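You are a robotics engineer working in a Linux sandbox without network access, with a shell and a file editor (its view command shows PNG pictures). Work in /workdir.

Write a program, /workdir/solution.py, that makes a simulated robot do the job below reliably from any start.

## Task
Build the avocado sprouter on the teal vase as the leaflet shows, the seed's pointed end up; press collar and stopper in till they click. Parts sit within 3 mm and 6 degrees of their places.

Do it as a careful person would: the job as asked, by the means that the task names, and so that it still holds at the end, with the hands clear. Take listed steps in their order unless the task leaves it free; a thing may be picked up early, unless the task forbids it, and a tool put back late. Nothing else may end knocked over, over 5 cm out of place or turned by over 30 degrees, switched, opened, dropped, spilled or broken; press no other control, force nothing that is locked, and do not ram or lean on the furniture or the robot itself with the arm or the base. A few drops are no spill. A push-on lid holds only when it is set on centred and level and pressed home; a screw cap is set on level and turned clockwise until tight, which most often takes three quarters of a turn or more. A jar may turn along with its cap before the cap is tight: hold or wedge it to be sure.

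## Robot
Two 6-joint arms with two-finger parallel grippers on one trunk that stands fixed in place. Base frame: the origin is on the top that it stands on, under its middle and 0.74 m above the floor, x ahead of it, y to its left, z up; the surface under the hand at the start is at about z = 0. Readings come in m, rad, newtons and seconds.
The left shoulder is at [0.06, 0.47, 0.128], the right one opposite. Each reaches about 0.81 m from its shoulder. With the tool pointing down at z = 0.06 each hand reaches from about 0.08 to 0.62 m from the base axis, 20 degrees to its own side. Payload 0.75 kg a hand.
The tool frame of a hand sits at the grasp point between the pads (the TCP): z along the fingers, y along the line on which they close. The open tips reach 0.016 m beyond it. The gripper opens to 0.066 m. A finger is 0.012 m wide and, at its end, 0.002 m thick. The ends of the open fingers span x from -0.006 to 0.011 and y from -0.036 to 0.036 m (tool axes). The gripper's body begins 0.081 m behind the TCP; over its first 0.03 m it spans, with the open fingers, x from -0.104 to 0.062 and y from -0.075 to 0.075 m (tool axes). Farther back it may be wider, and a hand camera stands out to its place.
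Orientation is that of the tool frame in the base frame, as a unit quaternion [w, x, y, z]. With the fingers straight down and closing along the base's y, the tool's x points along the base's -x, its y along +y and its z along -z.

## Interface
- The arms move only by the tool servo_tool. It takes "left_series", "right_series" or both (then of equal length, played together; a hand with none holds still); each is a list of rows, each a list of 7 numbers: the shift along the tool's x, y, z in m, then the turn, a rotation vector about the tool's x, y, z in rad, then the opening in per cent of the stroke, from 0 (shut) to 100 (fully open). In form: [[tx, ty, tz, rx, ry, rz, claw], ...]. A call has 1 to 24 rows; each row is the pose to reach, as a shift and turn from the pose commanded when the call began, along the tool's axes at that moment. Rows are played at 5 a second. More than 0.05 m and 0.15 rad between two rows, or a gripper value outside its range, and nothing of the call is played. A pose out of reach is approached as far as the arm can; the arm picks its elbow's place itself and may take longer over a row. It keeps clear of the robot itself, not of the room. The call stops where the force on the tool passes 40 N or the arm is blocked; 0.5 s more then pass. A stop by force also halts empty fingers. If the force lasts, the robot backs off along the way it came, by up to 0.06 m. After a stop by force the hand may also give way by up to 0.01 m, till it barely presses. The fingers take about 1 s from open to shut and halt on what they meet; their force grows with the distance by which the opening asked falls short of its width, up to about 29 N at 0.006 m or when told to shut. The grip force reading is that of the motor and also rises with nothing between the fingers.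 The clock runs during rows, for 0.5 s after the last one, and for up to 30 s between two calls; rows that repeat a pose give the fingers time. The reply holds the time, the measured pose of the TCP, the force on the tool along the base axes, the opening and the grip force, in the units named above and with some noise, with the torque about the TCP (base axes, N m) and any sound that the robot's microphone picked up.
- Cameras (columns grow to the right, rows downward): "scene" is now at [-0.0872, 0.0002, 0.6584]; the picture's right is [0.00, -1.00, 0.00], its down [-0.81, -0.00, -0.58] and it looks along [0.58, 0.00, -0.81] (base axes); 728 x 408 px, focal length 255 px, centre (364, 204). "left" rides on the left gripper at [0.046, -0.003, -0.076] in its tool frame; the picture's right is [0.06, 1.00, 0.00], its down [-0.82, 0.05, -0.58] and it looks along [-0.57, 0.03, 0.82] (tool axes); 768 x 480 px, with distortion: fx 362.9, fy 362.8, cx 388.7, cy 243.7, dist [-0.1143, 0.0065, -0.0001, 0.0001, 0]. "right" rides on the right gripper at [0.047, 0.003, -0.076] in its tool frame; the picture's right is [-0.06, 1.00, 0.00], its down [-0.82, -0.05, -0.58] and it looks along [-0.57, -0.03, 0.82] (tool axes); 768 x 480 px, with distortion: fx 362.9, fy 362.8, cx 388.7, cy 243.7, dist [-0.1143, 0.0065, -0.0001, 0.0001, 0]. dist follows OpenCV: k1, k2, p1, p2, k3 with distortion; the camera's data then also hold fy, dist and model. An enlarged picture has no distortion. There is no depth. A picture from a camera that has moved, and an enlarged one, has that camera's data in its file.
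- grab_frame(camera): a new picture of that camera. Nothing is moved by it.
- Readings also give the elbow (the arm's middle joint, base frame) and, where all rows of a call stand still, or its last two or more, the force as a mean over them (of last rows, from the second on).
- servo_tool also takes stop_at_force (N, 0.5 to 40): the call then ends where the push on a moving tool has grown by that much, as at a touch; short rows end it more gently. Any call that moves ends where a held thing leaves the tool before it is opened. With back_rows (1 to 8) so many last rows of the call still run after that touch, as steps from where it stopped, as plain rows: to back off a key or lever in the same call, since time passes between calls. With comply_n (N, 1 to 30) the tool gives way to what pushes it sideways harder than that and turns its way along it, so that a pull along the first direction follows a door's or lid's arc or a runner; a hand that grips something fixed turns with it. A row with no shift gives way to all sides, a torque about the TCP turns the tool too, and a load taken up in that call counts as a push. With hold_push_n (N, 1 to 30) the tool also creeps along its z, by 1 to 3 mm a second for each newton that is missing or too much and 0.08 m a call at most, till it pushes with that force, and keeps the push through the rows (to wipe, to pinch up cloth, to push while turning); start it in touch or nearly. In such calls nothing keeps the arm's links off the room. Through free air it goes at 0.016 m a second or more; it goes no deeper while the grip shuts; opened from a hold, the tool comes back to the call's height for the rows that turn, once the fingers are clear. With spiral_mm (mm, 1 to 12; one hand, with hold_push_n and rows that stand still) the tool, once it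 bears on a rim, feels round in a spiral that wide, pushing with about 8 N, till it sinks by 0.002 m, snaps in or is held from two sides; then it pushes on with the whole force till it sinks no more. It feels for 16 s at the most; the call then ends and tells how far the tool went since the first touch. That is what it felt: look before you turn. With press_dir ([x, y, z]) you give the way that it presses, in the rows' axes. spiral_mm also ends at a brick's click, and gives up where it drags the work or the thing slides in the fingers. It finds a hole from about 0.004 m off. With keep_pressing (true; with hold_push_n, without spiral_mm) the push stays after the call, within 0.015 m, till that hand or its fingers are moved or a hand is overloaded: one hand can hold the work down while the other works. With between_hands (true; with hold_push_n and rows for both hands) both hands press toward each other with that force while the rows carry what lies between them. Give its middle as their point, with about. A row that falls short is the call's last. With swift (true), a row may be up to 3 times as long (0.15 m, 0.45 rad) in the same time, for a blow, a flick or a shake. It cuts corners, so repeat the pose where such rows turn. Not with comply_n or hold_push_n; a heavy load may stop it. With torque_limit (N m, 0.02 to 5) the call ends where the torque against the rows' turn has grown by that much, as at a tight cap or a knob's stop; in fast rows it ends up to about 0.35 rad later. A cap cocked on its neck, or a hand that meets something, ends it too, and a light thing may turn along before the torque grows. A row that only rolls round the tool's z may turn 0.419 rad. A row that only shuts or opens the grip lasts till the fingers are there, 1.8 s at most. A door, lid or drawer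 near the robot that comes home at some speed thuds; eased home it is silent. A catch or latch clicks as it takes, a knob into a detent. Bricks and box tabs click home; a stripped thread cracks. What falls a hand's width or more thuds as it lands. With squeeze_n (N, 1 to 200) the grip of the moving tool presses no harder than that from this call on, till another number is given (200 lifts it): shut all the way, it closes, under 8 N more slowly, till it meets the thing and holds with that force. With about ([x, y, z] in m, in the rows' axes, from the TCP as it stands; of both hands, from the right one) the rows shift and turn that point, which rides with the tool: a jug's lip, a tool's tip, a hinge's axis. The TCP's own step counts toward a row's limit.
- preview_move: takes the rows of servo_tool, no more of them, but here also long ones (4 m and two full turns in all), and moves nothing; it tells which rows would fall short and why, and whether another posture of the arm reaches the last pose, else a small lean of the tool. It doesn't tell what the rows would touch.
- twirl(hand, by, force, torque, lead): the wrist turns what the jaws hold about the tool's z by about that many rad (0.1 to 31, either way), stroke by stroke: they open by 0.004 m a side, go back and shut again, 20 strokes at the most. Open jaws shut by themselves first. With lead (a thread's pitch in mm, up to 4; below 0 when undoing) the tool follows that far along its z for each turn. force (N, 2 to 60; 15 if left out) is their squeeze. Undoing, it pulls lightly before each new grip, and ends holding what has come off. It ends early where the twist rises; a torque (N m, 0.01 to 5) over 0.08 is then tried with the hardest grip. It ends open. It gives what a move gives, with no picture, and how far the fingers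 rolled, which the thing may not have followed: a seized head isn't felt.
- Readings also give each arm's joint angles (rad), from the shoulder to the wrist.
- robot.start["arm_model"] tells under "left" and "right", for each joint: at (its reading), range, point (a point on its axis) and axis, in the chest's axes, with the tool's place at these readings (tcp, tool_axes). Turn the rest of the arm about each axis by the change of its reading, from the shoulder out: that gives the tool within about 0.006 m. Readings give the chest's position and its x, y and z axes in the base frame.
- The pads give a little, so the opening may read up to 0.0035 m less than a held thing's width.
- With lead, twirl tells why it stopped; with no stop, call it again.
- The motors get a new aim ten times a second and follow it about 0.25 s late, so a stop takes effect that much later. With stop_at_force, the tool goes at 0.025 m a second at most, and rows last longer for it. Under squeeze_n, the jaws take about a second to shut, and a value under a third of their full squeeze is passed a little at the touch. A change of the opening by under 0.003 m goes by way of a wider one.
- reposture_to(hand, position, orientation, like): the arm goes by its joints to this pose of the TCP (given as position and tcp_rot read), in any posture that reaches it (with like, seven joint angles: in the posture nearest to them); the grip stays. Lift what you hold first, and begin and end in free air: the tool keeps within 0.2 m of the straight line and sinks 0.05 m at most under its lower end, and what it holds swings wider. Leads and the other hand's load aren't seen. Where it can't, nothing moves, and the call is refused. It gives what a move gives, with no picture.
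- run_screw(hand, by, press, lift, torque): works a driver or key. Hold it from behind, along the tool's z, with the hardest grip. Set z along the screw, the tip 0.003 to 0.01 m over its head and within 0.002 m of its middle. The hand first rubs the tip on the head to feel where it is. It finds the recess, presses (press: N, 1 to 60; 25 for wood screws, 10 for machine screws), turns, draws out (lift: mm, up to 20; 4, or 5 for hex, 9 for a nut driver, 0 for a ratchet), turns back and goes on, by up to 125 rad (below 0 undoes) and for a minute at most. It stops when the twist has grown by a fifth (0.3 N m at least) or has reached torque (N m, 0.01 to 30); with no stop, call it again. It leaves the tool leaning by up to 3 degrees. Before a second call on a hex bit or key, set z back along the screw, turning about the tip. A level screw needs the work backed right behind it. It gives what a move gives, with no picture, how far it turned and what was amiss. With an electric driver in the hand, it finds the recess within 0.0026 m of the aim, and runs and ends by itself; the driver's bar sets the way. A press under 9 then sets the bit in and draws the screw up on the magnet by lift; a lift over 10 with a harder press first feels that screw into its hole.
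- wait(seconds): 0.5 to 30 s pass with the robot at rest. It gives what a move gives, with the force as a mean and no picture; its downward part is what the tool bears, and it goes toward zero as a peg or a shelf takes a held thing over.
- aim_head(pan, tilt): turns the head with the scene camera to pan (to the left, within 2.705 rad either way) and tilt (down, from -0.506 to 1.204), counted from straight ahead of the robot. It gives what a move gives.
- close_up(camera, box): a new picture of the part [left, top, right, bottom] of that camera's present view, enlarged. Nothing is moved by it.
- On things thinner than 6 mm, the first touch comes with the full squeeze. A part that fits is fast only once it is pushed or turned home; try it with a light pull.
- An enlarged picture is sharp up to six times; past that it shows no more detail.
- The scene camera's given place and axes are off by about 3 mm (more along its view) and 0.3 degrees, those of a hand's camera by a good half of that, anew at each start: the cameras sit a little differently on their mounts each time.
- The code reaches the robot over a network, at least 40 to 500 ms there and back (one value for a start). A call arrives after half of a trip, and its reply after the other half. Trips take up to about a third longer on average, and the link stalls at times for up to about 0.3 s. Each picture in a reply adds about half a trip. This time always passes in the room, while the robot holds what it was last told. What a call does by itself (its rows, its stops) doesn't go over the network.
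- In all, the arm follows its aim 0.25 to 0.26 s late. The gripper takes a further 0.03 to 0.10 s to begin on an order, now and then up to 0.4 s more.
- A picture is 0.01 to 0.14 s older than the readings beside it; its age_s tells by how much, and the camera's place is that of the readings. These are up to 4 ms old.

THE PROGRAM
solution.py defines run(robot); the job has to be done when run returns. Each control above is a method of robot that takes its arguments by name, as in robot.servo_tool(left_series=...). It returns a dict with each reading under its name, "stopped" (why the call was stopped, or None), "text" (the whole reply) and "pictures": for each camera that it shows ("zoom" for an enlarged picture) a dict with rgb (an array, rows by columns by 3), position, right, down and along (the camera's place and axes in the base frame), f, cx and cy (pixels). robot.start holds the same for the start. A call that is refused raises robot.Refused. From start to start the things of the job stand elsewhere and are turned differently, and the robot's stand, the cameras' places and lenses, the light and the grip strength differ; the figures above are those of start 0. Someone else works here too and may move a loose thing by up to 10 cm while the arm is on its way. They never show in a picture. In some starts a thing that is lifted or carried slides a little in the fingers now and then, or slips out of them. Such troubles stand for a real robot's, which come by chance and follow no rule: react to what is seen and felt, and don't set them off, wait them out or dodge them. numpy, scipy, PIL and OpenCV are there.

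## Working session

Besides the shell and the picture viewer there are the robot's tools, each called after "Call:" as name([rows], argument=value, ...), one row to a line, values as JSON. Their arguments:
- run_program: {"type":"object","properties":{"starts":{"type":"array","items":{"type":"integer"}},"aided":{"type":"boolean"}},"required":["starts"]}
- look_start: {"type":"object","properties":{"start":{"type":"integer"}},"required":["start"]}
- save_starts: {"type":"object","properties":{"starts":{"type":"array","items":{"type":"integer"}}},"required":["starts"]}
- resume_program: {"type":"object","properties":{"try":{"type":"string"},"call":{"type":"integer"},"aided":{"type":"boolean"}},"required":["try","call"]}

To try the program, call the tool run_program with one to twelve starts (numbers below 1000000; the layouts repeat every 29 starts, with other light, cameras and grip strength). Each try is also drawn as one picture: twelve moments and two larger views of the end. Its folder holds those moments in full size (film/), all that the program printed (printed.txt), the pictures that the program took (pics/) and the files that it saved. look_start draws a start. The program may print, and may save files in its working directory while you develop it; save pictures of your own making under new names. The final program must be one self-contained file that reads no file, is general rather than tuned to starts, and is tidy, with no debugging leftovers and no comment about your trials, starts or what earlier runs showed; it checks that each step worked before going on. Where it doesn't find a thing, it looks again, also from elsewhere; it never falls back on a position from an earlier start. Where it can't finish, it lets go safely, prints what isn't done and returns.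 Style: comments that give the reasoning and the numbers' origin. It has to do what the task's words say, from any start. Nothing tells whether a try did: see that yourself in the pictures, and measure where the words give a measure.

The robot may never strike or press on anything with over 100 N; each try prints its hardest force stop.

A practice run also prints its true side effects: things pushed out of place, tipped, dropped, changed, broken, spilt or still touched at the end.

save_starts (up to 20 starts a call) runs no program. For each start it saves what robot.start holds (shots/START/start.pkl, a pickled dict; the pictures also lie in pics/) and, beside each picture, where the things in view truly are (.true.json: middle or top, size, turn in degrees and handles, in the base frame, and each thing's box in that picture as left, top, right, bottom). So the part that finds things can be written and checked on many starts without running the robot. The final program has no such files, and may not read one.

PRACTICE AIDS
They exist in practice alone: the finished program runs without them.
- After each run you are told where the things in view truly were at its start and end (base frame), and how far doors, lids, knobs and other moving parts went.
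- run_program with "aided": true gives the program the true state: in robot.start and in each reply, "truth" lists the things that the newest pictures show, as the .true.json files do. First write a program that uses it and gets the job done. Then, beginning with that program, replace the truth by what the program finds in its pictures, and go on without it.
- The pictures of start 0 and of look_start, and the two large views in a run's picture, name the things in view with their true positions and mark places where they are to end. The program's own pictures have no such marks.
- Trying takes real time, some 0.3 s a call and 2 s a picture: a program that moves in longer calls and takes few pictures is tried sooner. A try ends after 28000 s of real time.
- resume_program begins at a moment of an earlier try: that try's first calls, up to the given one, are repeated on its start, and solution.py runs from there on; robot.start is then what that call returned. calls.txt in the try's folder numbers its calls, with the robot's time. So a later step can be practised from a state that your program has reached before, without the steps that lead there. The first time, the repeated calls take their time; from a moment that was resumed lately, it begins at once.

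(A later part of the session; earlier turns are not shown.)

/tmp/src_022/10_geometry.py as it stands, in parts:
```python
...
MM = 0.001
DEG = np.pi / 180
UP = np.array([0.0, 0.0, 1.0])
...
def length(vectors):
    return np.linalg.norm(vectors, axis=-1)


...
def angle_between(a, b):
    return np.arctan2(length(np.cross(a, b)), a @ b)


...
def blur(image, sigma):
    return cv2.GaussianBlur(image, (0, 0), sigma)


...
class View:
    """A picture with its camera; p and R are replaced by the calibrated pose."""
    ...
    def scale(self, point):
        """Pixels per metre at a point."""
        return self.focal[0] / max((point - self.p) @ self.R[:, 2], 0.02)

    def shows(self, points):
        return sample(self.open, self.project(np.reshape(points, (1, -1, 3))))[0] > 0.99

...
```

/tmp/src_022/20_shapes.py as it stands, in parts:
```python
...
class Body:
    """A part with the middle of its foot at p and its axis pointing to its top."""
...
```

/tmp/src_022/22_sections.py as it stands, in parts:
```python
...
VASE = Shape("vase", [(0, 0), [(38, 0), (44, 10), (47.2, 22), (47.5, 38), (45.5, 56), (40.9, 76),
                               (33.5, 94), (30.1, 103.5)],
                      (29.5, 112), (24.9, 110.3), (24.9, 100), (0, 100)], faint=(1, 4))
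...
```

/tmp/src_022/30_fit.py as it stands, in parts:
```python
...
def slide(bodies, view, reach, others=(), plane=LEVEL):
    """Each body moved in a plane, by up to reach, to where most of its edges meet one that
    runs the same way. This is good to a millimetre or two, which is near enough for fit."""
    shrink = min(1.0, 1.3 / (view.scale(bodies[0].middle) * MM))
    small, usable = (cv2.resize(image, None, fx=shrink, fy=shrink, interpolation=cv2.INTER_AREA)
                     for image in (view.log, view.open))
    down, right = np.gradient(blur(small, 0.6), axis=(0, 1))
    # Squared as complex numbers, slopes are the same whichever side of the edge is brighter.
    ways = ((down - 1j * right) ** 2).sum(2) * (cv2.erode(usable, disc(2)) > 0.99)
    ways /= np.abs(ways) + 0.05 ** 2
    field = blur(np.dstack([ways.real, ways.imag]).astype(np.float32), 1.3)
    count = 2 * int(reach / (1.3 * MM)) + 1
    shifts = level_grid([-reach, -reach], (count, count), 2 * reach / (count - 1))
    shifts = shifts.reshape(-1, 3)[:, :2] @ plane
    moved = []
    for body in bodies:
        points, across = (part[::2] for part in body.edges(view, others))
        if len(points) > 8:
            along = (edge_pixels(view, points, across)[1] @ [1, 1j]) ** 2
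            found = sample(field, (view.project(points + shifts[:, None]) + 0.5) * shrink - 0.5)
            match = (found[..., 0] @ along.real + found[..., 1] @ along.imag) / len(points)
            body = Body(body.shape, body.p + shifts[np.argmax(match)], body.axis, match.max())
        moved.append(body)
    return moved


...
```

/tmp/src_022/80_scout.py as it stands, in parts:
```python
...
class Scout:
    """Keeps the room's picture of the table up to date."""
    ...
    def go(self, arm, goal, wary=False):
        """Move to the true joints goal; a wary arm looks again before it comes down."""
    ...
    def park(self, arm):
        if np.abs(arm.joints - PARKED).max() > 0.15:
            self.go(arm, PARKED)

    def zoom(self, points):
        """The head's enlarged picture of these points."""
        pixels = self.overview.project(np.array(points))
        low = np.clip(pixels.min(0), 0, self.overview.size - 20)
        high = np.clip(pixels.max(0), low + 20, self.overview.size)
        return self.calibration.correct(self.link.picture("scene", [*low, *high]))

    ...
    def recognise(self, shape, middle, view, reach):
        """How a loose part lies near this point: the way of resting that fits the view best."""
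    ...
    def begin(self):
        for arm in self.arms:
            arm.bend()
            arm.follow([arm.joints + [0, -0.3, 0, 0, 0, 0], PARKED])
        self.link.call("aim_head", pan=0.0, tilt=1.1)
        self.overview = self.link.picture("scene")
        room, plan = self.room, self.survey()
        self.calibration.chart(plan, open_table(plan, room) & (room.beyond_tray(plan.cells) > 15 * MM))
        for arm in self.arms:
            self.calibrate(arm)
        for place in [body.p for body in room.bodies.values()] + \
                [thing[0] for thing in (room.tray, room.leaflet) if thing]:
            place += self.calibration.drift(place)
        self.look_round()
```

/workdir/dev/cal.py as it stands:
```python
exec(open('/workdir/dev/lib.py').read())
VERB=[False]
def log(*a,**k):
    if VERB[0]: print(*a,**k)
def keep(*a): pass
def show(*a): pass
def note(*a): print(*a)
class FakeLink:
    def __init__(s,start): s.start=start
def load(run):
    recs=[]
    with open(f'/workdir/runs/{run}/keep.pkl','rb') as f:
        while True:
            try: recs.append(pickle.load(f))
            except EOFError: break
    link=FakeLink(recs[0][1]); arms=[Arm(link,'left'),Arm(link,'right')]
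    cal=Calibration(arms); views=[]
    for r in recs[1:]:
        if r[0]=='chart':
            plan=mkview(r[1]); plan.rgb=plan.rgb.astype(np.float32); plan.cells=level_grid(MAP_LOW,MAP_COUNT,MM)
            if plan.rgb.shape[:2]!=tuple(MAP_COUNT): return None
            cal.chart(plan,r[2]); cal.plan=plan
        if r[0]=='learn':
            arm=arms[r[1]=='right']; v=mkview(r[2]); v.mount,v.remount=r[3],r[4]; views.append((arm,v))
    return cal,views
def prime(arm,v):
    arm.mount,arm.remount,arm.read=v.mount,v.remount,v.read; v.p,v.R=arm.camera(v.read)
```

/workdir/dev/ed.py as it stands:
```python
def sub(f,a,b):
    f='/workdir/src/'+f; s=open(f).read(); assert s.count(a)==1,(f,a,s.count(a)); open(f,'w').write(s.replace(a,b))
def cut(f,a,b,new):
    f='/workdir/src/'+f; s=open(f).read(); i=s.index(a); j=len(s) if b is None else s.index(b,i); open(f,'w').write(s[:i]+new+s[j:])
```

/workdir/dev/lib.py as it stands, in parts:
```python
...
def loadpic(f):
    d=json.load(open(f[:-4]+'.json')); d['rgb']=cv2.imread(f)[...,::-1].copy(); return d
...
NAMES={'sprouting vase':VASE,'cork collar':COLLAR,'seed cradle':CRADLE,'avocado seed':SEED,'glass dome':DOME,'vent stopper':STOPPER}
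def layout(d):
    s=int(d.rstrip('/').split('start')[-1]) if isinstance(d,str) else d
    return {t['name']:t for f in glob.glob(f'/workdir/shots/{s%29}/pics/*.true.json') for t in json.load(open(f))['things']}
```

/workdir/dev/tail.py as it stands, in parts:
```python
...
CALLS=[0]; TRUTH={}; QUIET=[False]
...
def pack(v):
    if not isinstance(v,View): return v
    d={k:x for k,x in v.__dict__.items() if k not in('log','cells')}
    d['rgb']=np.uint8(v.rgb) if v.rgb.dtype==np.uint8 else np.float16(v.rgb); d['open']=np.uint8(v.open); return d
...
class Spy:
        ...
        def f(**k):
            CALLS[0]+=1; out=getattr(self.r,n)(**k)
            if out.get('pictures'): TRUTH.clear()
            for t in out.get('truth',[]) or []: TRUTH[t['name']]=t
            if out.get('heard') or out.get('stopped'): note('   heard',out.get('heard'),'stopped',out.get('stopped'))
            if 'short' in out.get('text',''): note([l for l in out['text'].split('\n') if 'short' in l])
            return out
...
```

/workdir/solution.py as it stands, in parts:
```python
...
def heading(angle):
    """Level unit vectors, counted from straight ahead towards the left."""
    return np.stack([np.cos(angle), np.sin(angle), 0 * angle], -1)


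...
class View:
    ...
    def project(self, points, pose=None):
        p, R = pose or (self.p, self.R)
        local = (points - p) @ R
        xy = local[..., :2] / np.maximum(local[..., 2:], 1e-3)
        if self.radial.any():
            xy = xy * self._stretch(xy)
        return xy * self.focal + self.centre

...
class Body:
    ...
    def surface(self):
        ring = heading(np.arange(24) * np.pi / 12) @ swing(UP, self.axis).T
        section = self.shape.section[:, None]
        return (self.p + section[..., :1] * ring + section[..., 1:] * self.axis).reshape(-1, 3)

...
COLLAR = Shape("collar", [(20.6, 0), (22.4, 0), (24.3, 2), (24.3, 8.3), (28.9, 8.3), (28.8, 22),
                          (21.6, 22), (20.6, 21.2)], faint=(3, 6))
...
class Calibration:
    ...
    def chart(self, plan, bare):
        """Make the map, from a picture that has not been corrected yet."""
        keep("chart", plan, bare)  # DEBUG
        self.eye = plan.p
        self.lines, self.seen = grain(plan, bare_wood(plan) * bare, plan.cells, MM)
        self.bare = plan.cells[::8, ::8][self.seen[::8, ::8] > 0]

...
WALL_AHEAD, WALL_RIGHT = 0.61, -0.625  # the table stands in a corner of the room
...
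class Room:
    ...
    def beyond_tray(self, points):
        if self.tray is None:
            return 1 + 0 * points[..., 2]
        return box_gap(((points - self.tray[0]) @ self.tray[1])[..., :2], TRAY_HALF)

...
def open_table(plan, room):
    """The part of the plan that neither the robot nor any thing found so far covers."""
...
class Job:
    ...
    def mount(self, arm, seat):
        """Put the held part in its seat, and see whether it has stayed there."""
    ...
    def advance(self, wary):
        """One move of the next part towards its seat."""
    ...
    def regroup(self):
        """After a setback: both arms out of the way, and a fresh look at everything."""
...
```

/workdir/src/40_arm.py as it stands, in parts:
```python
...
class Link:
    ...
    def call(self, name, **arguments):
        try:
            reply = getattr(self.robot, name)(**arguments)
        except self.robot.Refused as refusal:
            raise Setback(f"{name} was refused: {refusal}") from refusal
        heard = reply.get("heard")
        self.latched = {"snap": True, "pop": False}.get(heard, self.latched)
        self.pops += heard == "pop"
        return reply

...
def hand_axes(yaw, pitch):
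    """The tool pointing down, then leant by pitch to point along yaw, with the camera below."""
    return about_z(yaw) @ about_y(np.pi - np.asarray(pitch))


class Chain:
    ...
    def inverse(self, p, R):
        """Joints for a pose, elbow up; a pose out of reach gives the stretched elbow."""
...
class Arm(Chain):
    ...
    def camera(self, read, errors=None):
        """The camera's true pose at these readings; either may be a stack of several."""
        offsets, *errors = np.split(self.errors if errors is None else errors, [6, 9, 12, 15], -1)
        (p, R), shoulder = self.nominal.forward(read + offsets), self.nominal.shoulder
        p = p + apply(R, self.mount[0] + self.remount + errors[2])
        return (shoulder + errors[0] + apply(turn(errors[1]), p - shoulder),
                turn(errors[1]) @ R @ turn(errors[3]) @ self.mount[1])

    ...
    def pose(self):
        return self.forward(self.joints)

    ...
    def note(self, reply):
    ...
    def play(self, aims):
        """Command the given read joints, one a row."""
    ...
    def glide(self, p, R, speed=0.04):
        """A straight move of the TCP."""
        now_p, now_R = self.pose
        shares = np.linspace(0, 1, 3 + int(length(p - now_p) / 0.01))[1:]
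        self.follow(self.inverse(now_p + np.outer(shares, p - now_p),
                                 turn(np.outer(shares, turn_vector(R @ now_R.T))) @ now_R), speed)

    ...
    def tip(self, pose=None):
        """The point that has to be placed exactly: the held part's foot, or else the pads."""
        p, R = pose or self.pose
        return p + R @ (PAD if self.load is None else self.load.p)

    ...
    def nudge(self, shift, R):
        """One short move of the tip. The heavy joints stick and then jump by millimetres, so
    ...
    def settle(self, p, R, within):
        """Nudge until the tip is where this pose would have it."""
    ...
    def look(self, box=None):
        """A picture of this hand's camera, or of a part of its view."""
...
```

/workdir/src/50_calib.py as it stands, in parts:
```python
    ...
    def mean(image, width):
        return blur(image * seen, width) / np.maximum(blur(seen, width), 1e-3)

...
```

```bash
cd /workdir && cat > dev/s2.py <<'EOF'
exec(open('/workdir/dev/cal.py').read())
def cases():
    for run in sorted(glob.glob('/workdir/runs/009_*')+glob.glob('/workdir/runs/016_*')+glob.glob('/workdir/runs/022_*')):
        L=layout(run); vs=[View(loadpic(f)) for f in sorted(glob.glob(run+'/pics/0[012]*_zoom.png')) if json.load(open(f[:-4]+'.json'))['position'][2]>.6]
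        for n,sh in NAMES.items():
            t=L[n]; c=np.array(t['centre']); ok=[v for v in vs if v.shows(c+np.array([[.04,.04,0],[-.04,-.04,0],[.04,-.04,0],[-.04,.04,0]])).all()]
            if ok and sh is not VASE: yield run[-11:],sh,t,max(ok,key=lambda v:v.scale(c)),Body(VASE,np.array(L['sprouting vase']['centre'])*[1,1,0])
class R:
    def floor(s,p): return s.z
    def near(s,*a): return [s.vase]
def test():
    sc=Scout.__new__(Scout); sc.room=R(); res={}; T=time.time()
    for run,sh,t,v,vase in CASES:
        sc.room.z=0.005*(t['foot_top_z'][0]>0.003); sc.room.vase=vase
        b=sc.recognise(sh,np.array(t['centre'])+[.008,-.006,0],v,25*MM); tilt=angle_between(b.axis,UP)/DEG
        res.setdefault(sh.name,[]).append(b.score)
        if abs(tilt-t['tilt'])>5 or length(b.middle-t['centre'])>.012 or b.score<.6: print(run,sh.name,t['tilt'],round(tilt),round(b.score,2),(b.middle-t['centre'])/MM,round(v.scale(b.p)*MM,1))
    print({k:(len(x),round(np.mean(x),3)) for k,x in res.items()},round(time.time()-T))
CASES=list(cases())
if __name__=='__main__': test()
EOF
python3 dev/s2.py
```

```text
009_start38 dome 0 1 0.58 [ 2.36 -1.81 -0.4 ] 1.1
016_start39 dome 0 0 0.6 [-1.44  2.24 -0.85] 2.4
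022_start65 seed 0 88 0.57 [-2.34  3.96 -4.96] 3.1
{'cradle': (16, np.float64(0.867)), 'seed': (16, np.float64(0.925)), 'dome': (15, np.float64(0.668)), 'collar': (15, np.float64(0.847)), 'stopper': (16, np.float64(0.884))} 33
```

```bash
cd /workdir && cat > /tmp/e.py <<'EOF'
exec(open('/workdir/dev/ed.py').read())
sub('30_fit.py','''    ways /= np.abs(ways) + 0.05 ** 2
''','''    # An edge counts by how it stands out from the slopes beside it, so a soft shadow's hardly does.
    steep = np.abs(ways)
    ways *= np.clip(steep / (blur(steep, 1.5) + 1e-9) - 0.8, 0, 1) / (steep + 0.04 ** 2)
''')
EOF
python3 /tmp/e.py; python3 dev/s2.py; grep -vE "nudge|lower|route|^fingers|spot|^    |confirm" runs/022_start48/log.txt | cut -c1-190 | sed -n '/^\[85\]/,/^\[224\]/p'
```

```text
009_start37 dome 0 1 0.58 [ 0.47  5.21 -0.49] 1.1
009_start38 dome 0 1 0.58 [ 2.36 -1.81 -0.4 ] 1.1
016_start39 dome 0 0 0.6 [-1.44  2.24 -0.85] 2.4
{'cradle': (16, np.float64(0.867)), 'seed': (16, np.float64(0.949)), 'dome': (15, np.float64(0.666)), 'collar': (15, np.float64(0.847)), 'stopper': (16, np.float64(0.884))} 36
[85] cradle right 0.96 pitch 10 [0.211 0.055 0.115]
learn right 0.87 17 moved [0.5 0.3 0.1] [-0.07  0.04  0.06] rms 2.14
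  standoff [-0.4 -0.8  0.7] [ 0. -0.  1.] 0.95 | true [0.3, -0.342, 0.01] tilt 0 mine [ 305.4 -342.4    9.7] 0.2
  arrive [-3.1 -2.1 -1.3]
  width 0.0455
  load [ 1.8 -0.1 -0.7] [-0.2  0.1  0. ] 0.95 0.0455 | true [0.299, -0.34, 0.03] tilt 1 mine [ 304.9 -340.9   29.8] 0.8
  direct 0.71
  load [ 0.1 -0.  -0.1] [ 0.   0.3 -0. ] 0.9 0.0455 | true [0.211, 0.072, 0.141] tilt 1 mine [213.2  70.  140.2] 1.2
  seat collar [211.1  55.6  -0.1] 0.86 [-0.  0. -0.] 0.86 | true [0.209, 0.058, 0.115] tilt 0 mine [211.   55.7 114.3] 0.0
  load [-0.  0. -0.] [-0.1  0.   0. ] 0.91 0.0455 | true [0.21, 0.06, 0.141] tilt 1 mine [212.3  58.8 140.5] 0.3
  seat collar [211.1  55.6  -0.1] 0.86 [-0.  0. -0.] 0.81 | true [0.209, 0.058, 0.115] tilt 0 mine [210.9  55.7 114.4] 0.0
[125]   NOT SEATED cradle
  direct 0.72
  load [-0.  0.  0.] [ 0.1 -0.1 -0. ] 0.89 0.0455 | true [0.213, 0.072, 0.151] tilt 1 mine [215.6  70.3 150.5] 0.7
  seat collar [211.2  55.7  -0.1] 0.86 [-0.  0. -0.] 0.86 | true [0.209, 0.058, 0.115] tilt 0 mine [211.1  55.8 114.4] 0.0
  load [-0. -0. -0.] [-0.  0.  0.] 0.9 0.0455 | true [0.208, 0.061, 0.14] tilt 1 mine [210.3  58.9 139.3] 0.3
  seat collar [211.2  55.5  -0.2] 0.85 [-0.  0. -0.] 0.8 | true [0.209, 0.058, 0.115] tilt 0 mine [210.9  55.6 114.3] 0.0
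[144]   NOT SEATED cradle
  direct 0.72
  load [0. 0. 0.] [-0.  -0.1  0. ] 0.89 0.0455 | true [0.214, 0.071, 0.151] tilt 1 mine [216.1  69.7 150.5] 0.6
  seat collar [211.2  55.7  -0.2] 0.9 [-0.  0. -0.] 0.87 | true [0.209, 0.058, 0.115] tilt 0 mine [211.   55.8 114.2] 0.0
  load [ 0. -0. -0.] [-0.   0.1  0. ] 0.91 0.0455 | true [0.209, 0.061, 0.141] tilt 1 mine [211.3  58.9 140.4] 0.4
  seat collar [211.2  55.5  -0.3] 0.9 [-0.   0.1 -0. ] 0.87 | true [0.209, 0.058, 0.115] tilt 0 mine [211.   55.7 114.2] 0.1
[160]   NOT SEATED cradle
  direct 0.72
  load [-0.  0.  0.] [ 0.  -0.2 -0. ] 0.9 0.0455 | true [0.214, 0.072, 0.15] tilt 1 mine [216.1  69.9 149.6] 0.7
  seat collar [211.4  55.8  -0.3] 0.86 [-0.  0. -0.] 0.82 | true [0.209, 0.058, 0.115] tilt 0 mine [211.2  55.9 114.2] 0.0
  load [ 0. -0. -0.] [-0.   0.1  0. ] 0.91 0.0455 | true [0.209, 0.061, 0.14] tilt 0 mine [211.5  59.  139.8] 0.1
  seat collar [211.3  55.6  -0.2] 0.88 [-0.  0. -0.] 0.86 | true [0.209, 0.058, 0.115] tilt 0 mine [211.1  55.8 114.3] 0.1
  set [-0.3 -0.3 -0.6] [-0.2  0.5] 0.91 | true [0.209, 0.057, 0.126] tilt 0 mine [210.9  55.5 125.4] 0.5
  direct 0.95
[184] seed right 0.95 pitch 18 [0.211 0.055 0.122]
learn right 0.89 16 moved [ 0.1  0.2 -0. ] [ 0.01 -0.01  0.01] rms 2.08
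  standoff [-0.1 -2.1  0.1] [0.01 0.01 1.  ] 0.95 | true [0.394, -0.308, 0.022] tilt 0 mine [ 399.1 -309.    22.4] 0.7
  arrive [-2.6 -1.9 -1.2]
  width 0.0308
  load [-0.2 -0.2  2. ] [ 0.2  5.2 -0.1] 0.94 0.0308 | true [0.394, -0.309, 0.041] tilt 0 mine [ 401.8 -309.9   40. ] 5.6
  direct 0.65
  load [ 0.1 -0.   0.1] [-0.5  0.2  0.2] 0.94 0.0308 | true [0.211, 0.063, 0.175] tilt 6 mine [213.4  63.6 171.2] 0.5
  seat cradle [211.1  54.7  -1.7] 0.87 [ 0.   0.1 -0.1] 0.87 | true [0.209, 0.057, 0.126] tilt 0 mine [211.1  54.9 124.4] 0.1
  load [ 0.1  0.  -0.1] [-0.3  0.4  0.1] 0.96 0.0308 | true [0.209, 0.057, 0.165] tilt 6 mine [212.1  57.3 161.2] 0.4
  seat cradle [211.2  54.7  -1.9] 0.86 [-0.  0. -0.] 0.86 | true [0.209, 0.057, 0.126] tilt 0 mine [211.1  55.  124.3] 0.2
  set [-0.8  1.1  0.4] [0.1 0.5] 0.96 | true [0.209, 0.059, 0.145] tilt 0 mine [210.3  56.1 143.4] 0.5
  direct 0.28
[224] dome left 0.28 pitch 10 [0.211 0.055 0.124]
```

```bash
cd /workdir && grep -E "nudge|lower|^\[" runs/022_start48/log.txt | cut -c1-190 | sed -n '/^\[85\]/,/^\[184\]/p' | tail -62
```

```text
   lower [ 0.2 -0.9 11.2] tilt 0.2 push -3.2 True
    nudge [-0.1  0.6 -0.4] err [ 0.  -0.6  0.8] want [ 0.   0.   1.7  1.2 -4.1] got [ 0.2 -0.4 -0.6  0.   0.7] F [ 0.8  1.5 -1.7]
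   lower [ 0.1 -0.8 11.6] tilt 0.3 push -3.7 True
    nudge [-0.1  0.6 -0.8] err [ 0.1 -0.3  1.3] want [ 0.   0.   3.   0.9 -5.5] got [-0.1 -0.6 -0.5  0.2 -0.7] F [-1.4 -4.  -3.7]
   lower [ 0.2 -0.6 12.1] tilt 0.3 push -5.7 True
    nudge [-0.1  0.4 -2.5] err [-0.1  2.1  3.2] want [  0.    0.    8.5   1.  -10. ] got [  0.   -0.9   0.6   3.9 -11.3] F [1.6 7.8 1.5]
   lower [-0.   1.9 12.8] tilt 0.9 push -0.5 True
    nudge [ 0.  -1.3 -2. ] err [-0.2  0.8 -1.4] want [ 0.  -0.   6.  -1.8 -0.1] got [-0.2  0.2 10.7  0.5 -7.7] F [ 4.1 11.4  2.3]
   lower [-0.2  1.3  9.4] tilt 0.8 push 0.3 True
    nudge [ 0.1 -0.9 -0. ] err [-0.2  0.3 -0.2] want [ 0.  -0.   0.  -1.6  3.9] got [-0.2 -0.6  1.5 -0.   1.5] F [-0.1  0.1 -1.5]
   lower [-0.3  0.7  9.2] tilt 0.6 push -3.5 True
    nudge [ 0.2 -0.5 -2.5] err [-0.4  0.1  1.6] want [ 0.  -0.   8.1 -1.3 -6.2] got [ 0.2 -0.1  3.1 -0.2 -1.2] F [0.7 3.9 0.8]
   lower [-0.5  0.3  8.3] tilt 0.5 push -1.2 True
    nudge [ 0.3 -0.2 -2.5] err [1.4 0.3 2.4] want [ 0.  -0.   8.3 -1.6 -7.7] got [-0.3 -0.1  0.8 -6.4 -3.2] F [2.2 6.8 2.6]
   lower [1.2 0.4 8.2] tilt 0.7 push 0.6 True
    nudge [-0.9 -0.3 -2.5] err [1.2 0.9 2. ] want [ 0.  -0.   8.1  3.3 -5.9] got [ -0.1  -4.4  10.   -0.1 -13.2] F [3.2 9.6 7.5]
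   lower [1.5 1.  7.7] tilt 1.1 push 5.5 True
[144]   NOT SEATED cradle
    nudge [-0.1 -0.4  3.3] err [-1.3  0.   0.2] want [  0.   -0.  -11.1   0.   12.5] got [ 0.1 -1.4 -9.4  5.2 12.2] F [ 1.9  7.8 -0.2]
   lower [ 0.3  3.3 14.5] tilt 0.4 push 0.0 True
    nudge [-0.2 -2.3 -2.5] err [ 0.4 -2.9  0.6] want [ 0.  -0.   7.3 -1.8  3.4] got [ -1.1 -10.8  23.5  -4.6  -0.2] F [3.1 7.3 0.2]
   lower [ 0.5 -1.9 12.6] tilt 0.5 push -1.8 True
    nudge [-0.4  1.3 -1.8] err [-0.   0.1  1.3] want [  0.    0.    6.6   3.2 -11.7] got [ 0.3  0.   2.3  2.8 -7.9] F [ 3.5 12.5  2.5]
   lower [ 0.1 -0.5 12.1] tilt 0.2 push 0.5 True
    nudge [-0.1  0.3 -2.5] err [-0.  -0.2  0.1] want [ 0.   0.   8.4  0.8 -9.6] got [ 0.3 -0.6  9.2  0.  -9.2] F [ 4.3 11.6  2.3]
   lower [-0.  -0.4  9.7] tilt 0.2 push 0.1 True
    nudge [ 0.   0.3 -2.5] err [ 0.1 -0.1  0.6] want [ 0.   0.   8.4  0.3 -9.5] got [-0.2 -0.8  7.9  0.4 -8.5] F [ 3.6 11.3  2.4]
   lower [ 0.1 -0.2  7.8] tilt 0.3 push 0.0 True
    nudge [-0.1  0.2 -2.5] err [-0.1 -0.6  1.7] want [ 0.   0.   8.4  0.4 -9. ] got [ -0.9 -11.3  22.8   2.2 -20.7] F [ 3.6 10.3  5.4]
   lower [-0.1 -0.6  7. ] tilt 0.6 push 3.0 True
    nudge [ 0.   0.4 -2.5] err [-0.1 -0.5  2.4] want [  0.    0.    8.6   0.4 -10.6] got [-0.  -2.8  5.3  0.4 -4.9] F [2.5 9.9 5.9]
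   lower [-0.2 -0.7  6.9] tilt 0.8 push 3.5 True
    nudge [ 0.1  0.5 -2.5] err [0.3 0.7 2.5] want [  0.    0.    8.6   0.1 -11. ] got [-0.3 -0.5  1.5  0.6 -7. ] F [2.3 6.6 5.9]
   lower [0.2 0.5 6.9] tilt 1.1 push 3.5 True
    nudge [-0.1 -0.3 -2.5] err [0.1 0.2 2.3] want [ 0.  -0.   8.2  0.2 -6.7] got [ 0.2 -4.2  8.2 -0.3 -7.6] F [3.5 7.8 7.7]
   lower [0.1 0.3 6.7] tilt 1.3 push 5.3 True
[160]   NOT SEATED cradle
    nudge [-0.3 -0.4  2.7] err [-0.7 -0.3 -0.3] want [ 0.  -0.  -9.2  0.7 10.7] got [-0.3 -1.  -6.6  3.9 10.5] F [-0.3 -1.3 -3.3]
   lower [ 0.4  3.2 13.8] tilt 0.1 push 0.0 True
    nudge [-0.3 -2.2 -2.5] err [-0.7 -4.1 -1.1] want [ 0.  -0.   7.4 -1.7  3. ] got [ -2.9 -15.3  37.1   3.1  -6.9] F [ 4.6 14.3  3.4]
   lower [-0.6 -3.1 10.2] tilt 0.8 push 0.0 True
    nudge [ 0.4  2.2 -0. ] err [0.  0.2 0.5] want [  0.    0.    0.9   1.  -10.9] got [  0.6  -0.6   0.3  -0.2 -11.2] F [3.6 9.9 0.8]
   lower [-0.2 -0.8 10.7] tilt 0.2 push -2.6 True
    nudge [ 0.1  0.5 -0. ] err [-0.  -0.5  0.3] want [ 0.   0.   0.2  0.2 -2.6] got [-0.4 -0.5 -0.1  0.7 -0.1] F [ 0.8  1.5 -2.9]
   lower [-0.1 -0.7 11. ] tilt 0.2 push -6.3 True
    nudge [ 0.1  0.5 -2.5] err [-0.   1.3  2.9] want [  0.    0.    8.5   0.4 -10.6] got [-0.2  0.1 -0.6  2.7 -7.1] F [2.5 9.3 2.7]
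   lower [-0.1  1.1 11.3] tilt 0.4 push -0.7 True
    nudge [ 0.  -0.7 -0.5] err [-0.9 -0.6 -3.1] want [ 0.  -0.   1.4 -1.1  1.8] got [ 0.3 -2.1 15.2  1.  -8.1] F [ 1.9  8.  -1.1]
   lower [-0.9 -0.3  7.7] tilt 0.3 push -3.1 True
    nudge [ 0.6  0.2 -2.5] err [ 0.  -1.5  1.1] want [  0.    0.    8.4  -2.4 -10. ] got [-0.9 -2.7  9.  -2.1 -4.2] F [ 3.3 12.   4.9]
   lower [-0.2 -1.5  6.3] tilt 0.2 push 2.9 True
    nudge [ 0.2  1.1 -2.5] err [ 0.  -0.5  2.5] want [  0.    0.    8.8   0.7 -13.7] got [-0.1 -1.   2.1  0.2 -4.8] F [2.8 8.7 5.6]
   lower [-0.  -1.   6.3] tilt 0.2 push 3.6 True
    nudge [ 0.   0.7 -2.5] err [-0.   0.1  2.5] want [  0.    0.    8.6   0.8 -11.6] got [ 0.3 -3.   5.7  0.1 -9. ] F [3.  6.4 5.1]
   lower [-0.  -0.2  6.3] tilt 0.5 push 3.1 True
    nudge [ 0.   0.1 -2.5] err [ 0.3  0.2 -0.5] want [ 0.   0.   8.4  0.1 -9.1] got [ -0.3   0.1  10.1  -0.1 -11.9] F [2.  5.9 3.3]
   lower [0.2 0.1 3.3] tilt 0.6 push 0.4 True
    nudge [-0.2 -0.1 -1.5] err [-0.  -0.5 -1. ] want [ 0.  -0.   5.   0.6 -4.4] got [ 0.3 -0.5  8.9 -0.5 -6.4] F [1.3 6.  2.5]
   lower [ 0.  -0.4  0.8] tilt 0.4 push 0.0 True
    nudge [-0.   0.3 -1.1] err [ 0.3 -0.2  0.3] want [ 0.   0.   3.9  0.5 -5.2] got [-1.  -0.3  3.4  1.5 -4.4] F [2.  7.  4.8]
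   lower [ 0.3 -0.3 -0. ] tilt 0.5 push 2.3 True
[184] seed right 0.95 pitch 18 [0.211 0.055 0.122]
```

```bash
cd /workdir && tail -50 runs/021_start39/solution.py | cut -c1-220; head -5 runs/022_start48/calls.txt | cut -c1-200; sed -n 150,156p runs/022_start48/calls.txt | cut -c1-200;  wc -l runs/022_start48/calls.txt
```

```text
import numpy as np,pickle
from scipy.spatial.transform import Rotation
SIDE='right'
def run(robot):
    r=robot.start; p0=np.array(r[SIDE+'_position']); L=[]
    def rep(tag):
        o=robot.close_up(camera='scene',box=[322,150,392,240])
        L.append((tag,np.round((r[SIDE+'_position']-p0)*1e3,1),r[SIDE+'_wrist_force'],(r.get('heard') or '')+(o.get('heard') or ''),o['pictures']['zoom']))
    def mv(d):
        nonlocal r
        w,*xyz=r[SIDE+'_tcp_rot']; R=Rotation.from_quat([*xyz,w]).as_matrix()
        r=robot.servo_tool(**{SIDE+'_series':[[*map(float,R.T@np.array(d)*1e-3*k),0,0,0,0] for k in(.5,1,1)]})
    rep('0')
    def seq(tag,d,n):
        for i in range(n): mv(d); rep(tag)
    seq('dn',[0,0,-2],4); seq('-y',[0,-1,0],8); seq('+y',[0,1,0],8);seq('up',[0,0,2],6)
    seq('+y',[0,1,0],4); seq('-y',[0,-1,0],10); seq('+y',[0,1,0],6)
    pickle.dump(L,open('o.pkl','wb'))
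1 2.0 s servo_tool
2 7.5 s servo_tool
3 11.5 s servo_tool
4 12.9 s aim_head
5 13.1 s grab_frame
150 232.8 s close_up
151 234.2 s servo_tool
152 235.3 s servo_tool
153 236.3 s servo_tool
154 237.4 s servo_tool
155 238.4 s servo_tool
156 239.4 s servo_tool
430 runs/022_start48/calls.txt
```

```bash
cd /workdir && grep -vE "route|^fingers|spot|^    [a-mo-z ]|confirm|nudge" runs/022_start64/log.txt | cut -c1-170 | sed -n '/^\[172\]/,/^\[230\]/p'; grep -vE "route|^fingers|spot|^    [a-mo-z ]|confirm|nudge" runs/022_start42/log.txt | cut -c1-170 | sed -n '/^\[160\]/,/^\[194\]/p'
```

```text
[172] dome left 0.28 pitch 10 [0.255 0.07  0.121]
learn left 0.74 11 moved [-0.4  0.1  0.1] [-0.03  0.03 -0.  ] rms 2.64
  standoff [ 0.4  1.1 -0.3] [-0. -0.  1.] 0.64 | true [0.119, 0.019, 0.042] tilt 0 mine [124.2  19.9  41.1] 0.3
  arrive [-0.9  3.3 -1.5]
  width 0.0533
  load [ 2.5 -0.1 -0.3] [-0.  -0.3  0. ] 0.62 0.0533 | true [0.119, 0.024, 0.054] tilt 1 mine [124.1  24.1  53.5] 0.9
  direct 0.14
  load [ 0. -0. -0.] [-0.  0.  0.] 0.56 0.0533 | true [0.257, 0.058, 0.22] tilt 1 mine [260.8  61.5 219.6] 0.7
  seat cradle [252.4  69.4  -0.2] 0.7 [ 0.1 -0.   0. ] 0.79 | true [0.249, 0.066, 0.126] tilt 0 mine [252.7  69.4 126. ] 0.0
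  load [-0.  0.  0.] [ 0.  0. -0.] 0.57 0.0533 | true [0.249, 0.064, 0.189] tilt 1 mine [252.8  67.6 189.1] 1.1
  seat cradle [252.4  69.3  -0.4] 0.65 [ 0.1 -0.   0. ] 0.74 | true [0.249, 0.066, 0.126] tilt 0 mine [252.7  69.4 125.8] 0.0
   lower [ 0.5 -2.4 22.5] tilt 1.1 push -1.4 True
   lower [-2.6  2.6 16.5] tilt 0.4 push -2.8 True
   lower [-0.5  0.3 15.4] tilt 1.0 push -0.8 True
   lower [-0.8  0.9 13.3] tilt 0.9 push -0.6 True
   lower [-0.8  1.1 11.9] tilt 0.9 push -1.2 True
   lower [ 0.5  0.  11.2] tilt 1.3 push 0.3 True
   lower [ 0.8 -0.7 10.4] tilt 1.5 push 2.1 True
[199]    heard pop stopped None
   lower [0.3 0.  9.5] tilt 1.4 push -2.0 False
[200]   NOT SEATED dome
  direct 0.14
  load [ 0.2 -0.1 -0.1] [ 0.2  1.7 -0. ] 0.6 0.0533 | true [0.254, 0.058, 0.223] tilt 2 mine [257.1  61.7 222.1] 2.1
  seat cradle [252.2  69.4  -0.3] 0.69 [ 0.1 -0.   0. ] 0.74 | true [0.249, 0.066, 0.126] tilt 0 mine [252.4  69.4 125.9] 0.0
  load [-0.   0.  -0.1] [ 0. -0. -0.] 0.57 0.0533 | true [0.251, 0.064, 0.184] tilt 0 mine [254.   67.8 183.3] 0.3
  seat cradle [252.2  69.3  -0.5] 0.65 [ 0.1 -0.  -0. ] 0.7 | true [0.249, 0.066, 0.126] tilt 0 mine [252.4  69.4 125.7] 0.0
   lower [ 1.5 -1.3 16.9] tilt 0.4 push -1.7 False
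   lower [ 0.4  0.7 15.7] tilt 0.5 push -1.2 False
   lower [-1.3  0.8 11.8] tilt 0.7 push -0.6 False
   lower [-1.4  0.8 11.5] tilt 0.7 push -0.7 False
   lower [-1.3  0.6 11.4] tilt 0.7 push -3.0 False
   lower [ 0.6  0.1 11.5] tilt 0.4 push -1.8 False
[211]    heard snap stopped None
   lower [ 1.6 -1.4 10.3] tilt 0.4 push 1.1 True
[212]   NOT SEATED dome
  direct 0.14
  load [ 0. -0.  0.] [0.  0.3 0. ] 0.59 0.0533 | true [0.253, 0.059, 0.224] tilt 0 mine [256.8  61.6 224. ] 0.4
  seat cradle [252.4  69.1  -0.2] 0.68 [ 0.1 -0.   0. ] 0.76 | true [0.249, 0.066, 0.126] tilt 0 mine [252.5  69.1 126. ] 0.0
  load [ 0.  -0.  -0.2] [ 0.  -0.1 -0. ] 0.58 0.0533 | true [0.251, 0.063, 0.187] tilt 1 mine [254.4  66.1 186.8] 0.8
  seat cradle [252.2  69.2  -0.4] 0.66 [0.1 0.  0. ] 0.73 | true [0.249, 0.066, 0.126] tilt 0 mine [252.5  69.3 125.8] 0.0
   lower [ 2.4 -3.5 20.2] tilt 0.8 push -0.8 True
   lower [ 0.3  0.5 17.6] tilt 0.4 push -1.3 True
   lower [ 0.3  0.3 15.8] tilt 0.4 push -0.5 True
   lower [-0.1  0.1 10.9] tilt 0.4 push -0.9 True
   lower [-0.4  0.3  9.1] tilt 0.4 push 0.0 True
   lower [-0.5  0.4  6.3] tilt 0.4 push -1.3 True
   lower [-0.4  0.   5.1] tilt 0.5 push 0.0 True
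   lower [-0.6 -0.2  3.5] tilt 0.6 push 0.0 True
   lower [-0.2 -0.3  0. ] tilt 0.9 push 0.0 True
  set [ 0.4 -1.5 -0.3] [ 0.  -0.4] 0.69 | true [0.249, 0.064, 0.167] tilt 0 mine [252.8  67.7 166.3] 0.4
  direct 2.34
[230] stopper right 2.34 pitch -42 [0.253 0.068 0.199]
[160] dome right 1.69 pitch 40 [0.168 0.162 0.124]
learn right 0.96 20 moved [-1.2 -0.4 -0. ] [-0.02  0.37 -0.05] rms 1.4
  standoff [-0.2  0.8  0.3] [-0. -0.  1.] 0.73 | true [0.075, -0.257, 0.042] tilt 0 mine [  75.  -256.8   41.7] 0.2
  arrive [-0.1 -0.5 -1.5]
  width 0.0528
  load [ 3.5 -0.  -1.5] [-0. -0.  0.] 0.74 0.0528 | true [0.074, -0.258, 0.059] tilt 0 mine [  75.  -257.6   59.7] 0.0
  direct 0.85
  load [ 0.1  0.  -0.1] [-0.   0.1  0. ] 0.7 0.0528 | true [0.162, 0.166, 0.213] tilt 1 mine [166.1 165.3 212.6] 1.1
  seat cradle [168.5 164.2   0. ] 0.92 [0. 0. 0.] 0.0 | true [0.165, 0.163, 0.126] tilt 0 mine [168.5 164.2 126.2] 0.0
  load [0.4 0.  2. ] [-0.2 -2.7  0.1] 0.64 0.0527 | true [0.166, 0.166, 0.186] tilt 4 mine [168.8 165.6 185.7] 3.3
  seat cradle [168.4 164.6  -0.8] 0.75 [ 0.  -0.6 -0.1] 0.63 | true [0.165, 0.163, 0.126] tilt 0 mine [168.4 164.1 125.3] 0.0
   lower [ 0.6  3.8 19.7] tilt 3.3 push -0.9 True
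   lower [ 1.9 -0.5 16. ] tilt 2.5 push -1.5 True
   lower [ 1.4 -3.2 11.1] tilt 1.8 push -1.0 True
   lower [-0.7 -0.6 11.1] tilt 2.5 push -1.4 True
   lower [-0.8 -0.6 11.1] tilt 2.5 push -2.6 True
   lower [-0.2  0.5 10.4] tilt 2.9 push 1.8 True
   lower [-0.1  0.4 10.5] tilt 3.0 push -0.7 True
   lower [-0.1  0.5 10.5] tilt 3.1 push 3.8 True
[190]    heard pop stopped None
   lower [-0.7 -1.8 11.4] tilt 0.4 push -6.0 False
[191]   NOT SEATED dome
  direct 0.97
  load [0.2 0.  0. ] [ 0.1 -0.5 -0.1] 0.65 0.0526 | true [0.163, 0.164, 0.234] tilt 1 mine [166.7 163.9 233.9] 1.6
[194] Setback: the vase is no longer where it was
```

```bash
cd /workdir && for r in 021_start39 019_start39 018_start39 017_start37; do echo == $r; ls runs/$r | tr '\n' ' '; python3 -c "
import pickle
L=pickle.load(open('runs/$r/o.pkl','rb'))
for i,l in enumerate(L):
    if any(x[3] for x in L[max(i-1,0):i+2]) or i%4==0: print(i,*l[:4])
" 2>&1 | tail -32; done; grep -vE "route|^fingers|spot|^    [a-mo-z ]|confirm|nudge" runs/022_start58/log.txt | cut -c1-170 | sed -n '/^\[192\]/,$p'
```

```text
== 021_start39
calls.txt film film.png o.pkl pics printed.txt solution.py 0 0 [0. 0. 0.] [2.3, 5.2, 9.0] pop
1 dn [-0.1 -0.5 -0.2] [2.3, 5.7, 9.3] 
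2 dn [ 0.  -0.5 -0.2] [1.9, 5.3, 9.5] 
3 dn [ 0.  -0.5 -0.2] [1.6, 4.0, 10.1] pop
4 dn [-0.1 -0.6 -0.1] [1.5, 3.2, 11.5] snap
5 -y [ 0.  -1.3 -0.2] [2.2, 3.4, 10.7] snap
6 -y [ 0.  -1.6 -0.3] [1.3, 4.2, 11.1] snap
7 -y [-0.3 -2.2 -0.5] [1.7, 5.9, 10.5] snap
8 -y [-0.6 -2.7 -0.3] [3.3, 7.3, 11.3] 
12 -y [-1.5 -5.4 -0.3] [2.7, 9.7, 11.4] 
16 +y [-1.7 -5.8 -0.3] [-1.4, -3.8, 4.0] 
20 +y [-1.7 -3.7 -0.5] [-2.6, -8.6, 3.0] 
21 up [-1.5 -3.1 -0.2] [-2.0, -7.9, 2.1] 
22 up [-1.4 -2.8 -0.1] [-1.4, -7.7, -0.1] snap
23 up [-1.3 -2.6  0. ] [-1.5, -6.9, -3.0] 
24 up [-1.4 -2.7  0.1] [-2.0, -5.3, -3.4] 
28 +y [-1.  -2.2  3. ] [-3.0, -7.5, -5.3] 
32 -y [-0.6 -0.6  2.3] [-1.0, -3.7, -1.1] 
36 -y [-0.5 -1.1  0.4] [2.0, 8.5, 4.4] 
40 -y [-1.4 -4.1  0. ] [1.9, 9.1, 4.1] 
44 +y [-1.4 -4.4 -0.2] [-0.4, -4.3, -4.3] 
== 019_start39
calls.txt film film.png o.txt pics printed.txt solution.py Traceback (most recent call last):
  File "<string>", line 3, in <module>
    L=pickle.load(open('runs/019_start39/o.pkl','rb'))
                  ~~~~^^^^^^^^^^^^^^^^^^^^^^^^^^^^^^^
FileNotFoundError: [Errno 2] No such file or directory: 'runs/019_start39/o.pkl'
== 018_start39
calls.txt film film.png pics printed.txt solution.py Traceback (most recent call last):
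  File "<string>", line 3, in <module>
    L=pickle.load(open('runs/018_start39/o.pkl','rb'))
                  ~~~~^^^^^^^^^^^^^^^^^^^^^^^^^^^^^^^
FileNotFoundError: [Errno 2] No such file or directory: 'runs/018_start39/o.pkl'
== 017_start37
calls.txt film film.png log.pkl pics printed.txt solution.py Traceback (most recent call last):
  File "<string>", line 3, in <module>
    L=pickle.load(open('runs/017_start37/o.pkl','rb'))
                  ~~~~^^^^^^^^^^^^^^^^^^^^^^^^^^^^^^^
FileNotFoundError: [Errno 2] No such file or directory: 'runs/017_start37/o.pkl'
[192] stopper right 2.7 pitch -41 [0.334 0.072 0.199]
learn right 0.82 17 moved [ 0.5 -0.3 -0.2] [-0.03 -0.   -0.07] rms 0.67
  standoff [-0.7 -1.2  0.2] [-1.    0.07 -0.  ] 0.97 | true [0.2, -0.082, 0.013] tilt 90 mine [200.3 -87.4  13.3] 90.1
  arrive [-0.7  0.7  1.2]
  width 0.0243
  load [ 1.  -0.1 -0.3] [ 0.2 -0.6 -0.2] 0.93 0.0246 | true [0.201, -0.084, 0.03] tilt 90 mine [201.  -89.6  30.1] 89.8
  direct 1.64
  load [-0.1 -0.   0.2] [ 0. -0. -0.] 0.97 0.0246 | true [0.334, 0.074, 0.235] tilt 0 mine [336.9  70.2 237.2] 0.4
  seat dome [335.2  73.6   0.4] 0.59 [-0. -0.  0.] 0.59 | true [0.331, 0.076, 0.167] tilt 0 mine [335.3  73.5 167.4] 0.0
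  load [-0.   0.   0.1] [-0. -0.  0.] 0.96 0.0246 | true [0.332, 0.077, 0.221] tilt 0 mine [335.1  73.7 222.5] 0.5
  seat dome [335.   73.4   0.6] 0.65 [-0. -0.  0.] 0.65 | true [0.331, 0.076, 0.167] tilt 0 mine [335.   73.3 167.6] 0.0
   lower [-0.   0.3 11.1] tilt 0.5 push 0.0 False
   lower [-0.6 -1.5  1.7] tilt 0.8 push -0.2 False
   lower [-0.2 -0.8  1.9] tilt 0.6 push 0.2 False
   lower [ 0.1 -0.2  1.9] tilt 0.4 push 3.1 False
[219]    heard snap, pop stopped None
   lower [-0.   0.1  0.6] tilt 0.3 push 3.0 False
   lower [0.5 1.4 0.7] tilt 0.4 push 5.8 False
   lower [0.6 1.  0.7] tilt 0.6 push 6.0 False
   lower [-0.3 -0.6  0.4] tilt 0.4 push 3.4 False
   lower [-0.3 -0.6  0.3] tilt 0.4 push 8.1 False
   lower [-0.1 -0.2  0.3] tilt 0.7 push 7.1 False
   lower [-0.   0.   0.3] tilt 0.9 push 9.0 False
   lower [-0.1  0.2  0.5] tilt 1.0 push 9.3 False
   lower [0.2 0.8 0.4] tilt 1.5 push 9.3 False
   lower [0.1 0.6 0.3] tilt 1.7 push 10.3 False
   lower [0.1 0.5 0.3] tilt 1.7 push 9.9 False
   lower [0.  0.3 0.3] tilt 1.9 push 9.7 False
   lower [0.  0.3 0.3] tilt 2.0 push 11.3 False
   lower [-0.   0.2  0.3] tilt 2.0 push 11.7 False
   lower [0.3 0.2 0.1] tilt 2.3 push 13.8 False
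[234]    heard snap stopped None
   lower [0.3 0.5 0.2] tilt 2.4 push 14.6 True
[235]    heard pop stopped None
[237]    heard snap stopped None
   lower [-0.3 -0.6  1. ] tilt 1.8 push -6.1 True
   lower [0.3 0.4 1.1] tilt 2.0 push -2.2 True
   lower [0.4 0.5 0.8] tilt 2.1 push 2.7 True
[246]    heard pop stopped None
   lower [0.4 0.6 0.7] tilt 2.1 push 2.1 False
   lower [0.2 0.3 3.2] tilt 1.6 push -5.1 False
   lower [-0.1  0.9  0.9] tilt 1.8 push -2.4 False
[251]    heard snap stopped None
   lower [0.8 0.8 0.7] tilt 1.8 push 2.8 True
[252]    heard pop stopped None
   lower [-0.4 -0.4  2.4] tilt 1.2 push -5.2 False
   lower [-0.2  0.5  2.8] tilt 1.5 push -0.6 False
   lower [-0.1  0.9  2.1] tilt 1.6 push 0.2 False
   lower [0.8 1.1 0.6] tilt 1.8 push 1.0 False
   lower [0.7 1.1 0.6] tilt 1.8 push 4.2 False
   lower [0.6 0.8 0.5] tilt 1.9 push 4.6 False
   lower [0.5 0.7 0.1] tilt 1.8 push 5.8 False
   lower [0.3 0.4 0. ] tilt 1.9 push 6.9 False
   lower [0.1 0.1 0.1] tilt 1.8 push 7.4 False
   lower [-0.   0.2  0.1] tilt 2.0 push 7.8 False
   lower [-0.2  0.1  0. ] tilt 2.1 push 9.2 False
[265]    heard snap stopped None
   lower [-0.3  0.1  0.2] tilt 2.4 push 8.4 True
[266]    heard pop stopped None
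[268]    heard snap stopped None
  set [-0.5 -0.3  2.1] [ 0.1 -0. ] 0.94 | true [0.331, 0.077, 0.211] tilt 0 mine [334.6  73.  213.6] 0.1
final collar [-0.5 -2.1 -0.5] [ 0.3 -1.2] 0.81 | true [0.332, 0.075, 0.115] tilt 0 mine [334.5  71.3 114.6] 1.3
final cradle [-0.4 -1.4 -0.4] [-0.3 -0.3] 0.7 | true [0.332, 0.076, 0.126] tilt 0 mine [334.6  72.  126.4] 0.4
final seed [-1.2 -1.  -0.9] [0.2 0.2] 0.73 | true [0.331, 0.076, 0.145] tilt 0 mine [333.8  72.3 144.6] 0.3
final dome [ 0.2 -0.5 -0.3] [1.  0.3] 0.69 | true [0.331, 0.077, 0.167] tilt 0 mine [335.2  72.9 167.3] 1.0
final stopper [ 0.2 -0.6 -0. ] [-0.9 -0.1] 0.86 | true [0.331, 0.077, 0.211] tilt 0 mine [335.3  72.7 211.5] 0.9
```

```bash
cd /workdir && cat > mk.sh <<'EOF'
#!/bin/sh
cd /workdir; cat src/*.py dev/tail.py "$@" > solution.py; python3 -m py_compile solution.py
EOF
cat > /tmp/e.py <<'EOF'
exec(open('/workdir/dev/ed.py').read())
sub('40_arm.py','''        heard = reply.get("heard")
        self.latched = {"snap": True, "pop": False}.get(heard, self.latched)
        self.pops += heard == "pop"
''','''        for sound in (reply.get("heard") or "").split(", "):
            self.latched = {"snap": True, "pop": False}.get(sound, self.latched)
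            self.pops += sound == "pop"
''')
sub('80_scout.py','''        self.calibration.chart(plan, open_table(plan, room) & (room.beyond_tray(plan.cells) > 15 * MM))
''','''        # The table top ends about 4 cm short of the right wall.
        self.calibration.chart(plan, open_table(plan, room) & (plan.cells[..., 1] > WALL_RIGHT + 0.06)
                               & (room.beyond_tray(plan.cells) > 15 * MM))
''')
EOF
python3 /tmp/e.py
cat > dev/x1.py <<'EOF'
def run(robot):
    robot=Spy(robot); job=Job(robot); sc,room=job.scout,job.room
    sc.begin()
    for i in range(4):
        if room.built: break
        try: job.advance(True)
        except Setback as e: note(e); job.regroup()
    L,Rt=job.arms; c=room.bodies[COLLAR]; top=c.at(COLLAR.height); L.opening=0.
    sc.park(L)
    yaw=np.arctan2(*(c.p-Rt.shoulder)[1::-1]); R=hand_axes(yaw,45*DEG)
    cam=R@Rt.mount[1][:,2]; p=c.at(.009)-cam*.19-R@Rt.mount[0]
    sc.go(Rt,Rt.inverse(p,R))
    out=[]
    def shot(tag):
        pix=Rt.lens.project(c.at(.006),Rt.camera(Rt.read)); v=Rt.look([pix[0]-72,pix[1]-45,pix[0]+72,pix[1]+45])
        s=sc.zoom(np.r_[c.surface()+.012,c.surface()-.012])
        out.append((tag,CALLS[0],L.tip()-top,L.force,job.link.latched,pack(v),pack(s),c.p)); note(tag,np.round((tipp()-top)/MM,1),L.force)
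    def tipp(): p,R=L.pose; return p+R@np.array([.004,0,.0155])
    yl=np.arctan2(*(c.p-L.shoulder)[1::-1]); RL=hand_axes(yl,3*DEG)
    sc.go(L,L.inverse(top+.04*UP-RL@np.array([.004,0,.0155]),RL))
    shot('start')
    try:
      for a,d in((90,0),(90,180),(0,90),(180,270),(90,90),(90,270)):
        at=top+heading(a*DEG)*.0252-RL@np.array([.004,0,.0155])
        L.glide(at+.006*UP,RL); L.settle(at+.004*UP,RL,.0008)
        for i in range(10):
            if L.force[2]>7.5: break
            m=at-L.pose[0]; L.nudge(np.r_[.5*m[:2],-.0025],RL)
        shot(f'press{a}')
        for i in range(4):
            L.nudge(heading(d*DEG)*.0012,RL); shot(f'drag{d}')
        L.play([L.aim+(L.read-L.aim)*k for k in(.3,.6,1)]); L.glide(L.pose[0]+.01*UP,RL); shot('lift')
    finally: pickle.dump(out,open('o.pkl','wb'))
EOF
./mk.sh dev/x1.py
```

```text
(no output)
```

Call:
run_program(starts=[58], aided=true)

```text
start 58: the program crashed; ended at 24 s after 20 calls; force stops 0; side effects: none; picture: runs/023_start58/film.png
truly, at the start (base frame, m): sprouting vase middle [0.332, 0.074, 0.056], turned 119.0 degrees; seed cradle middle [0.438, -0.219, 0.01], turned 23.0 degrees; avocado seed middle [0.149, -0.231, 0.022], turned 28.0 degrees; glass dome middle [0.244, -0.322, 0.042], turned -26.0 degrees; cork collar middle [0.215, 0.005, 0.011], turned 158.0 degrees; vent stopper middle [0.2, -0.082, 0.013], turned -94.0 degrees; sprouter parts tray middle [0.322, -0.17, 0.007], turned -90.0 degrees; sprouter leaflet middle [0.592, -0.034, 0.133], turned -86.0 degrees
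truly, at the end (base frame, m): sprouting vase middle [0.332, 0.074, 0.056], turned 119.0 degrees; seed cradle middle [0.438, -0.219, 0.01], turned 23.0 degrees; avocado seed middle [0.149, -0.231, 0.022], turned 28.0 degrees; glass dome middle [0.244, -0.322, 0.042], turned -26.0 degrees; cork collar middle [0.215, 0.005, 0.011], turned 158.0 degrees; vent stopper middle [0.2, -0.082, 0.013], turned -94.0 degrees
Traceback (most recent call last):
  File "solution.py", line 1984, in run
    sc.begin()
    ~~~~~~~~^^
  File "solution.py", line 1544, in begin
    self.calibrate(arm)
    ~~~~~~~~~~~~~~^^^^^
  File "solution.py", line 1529, in calibrate
    learnt += self.calibration.learn(arm, arm.look())
TypeError: unsupported operand type(s) for +=: 'int' and 'NoneType'
```

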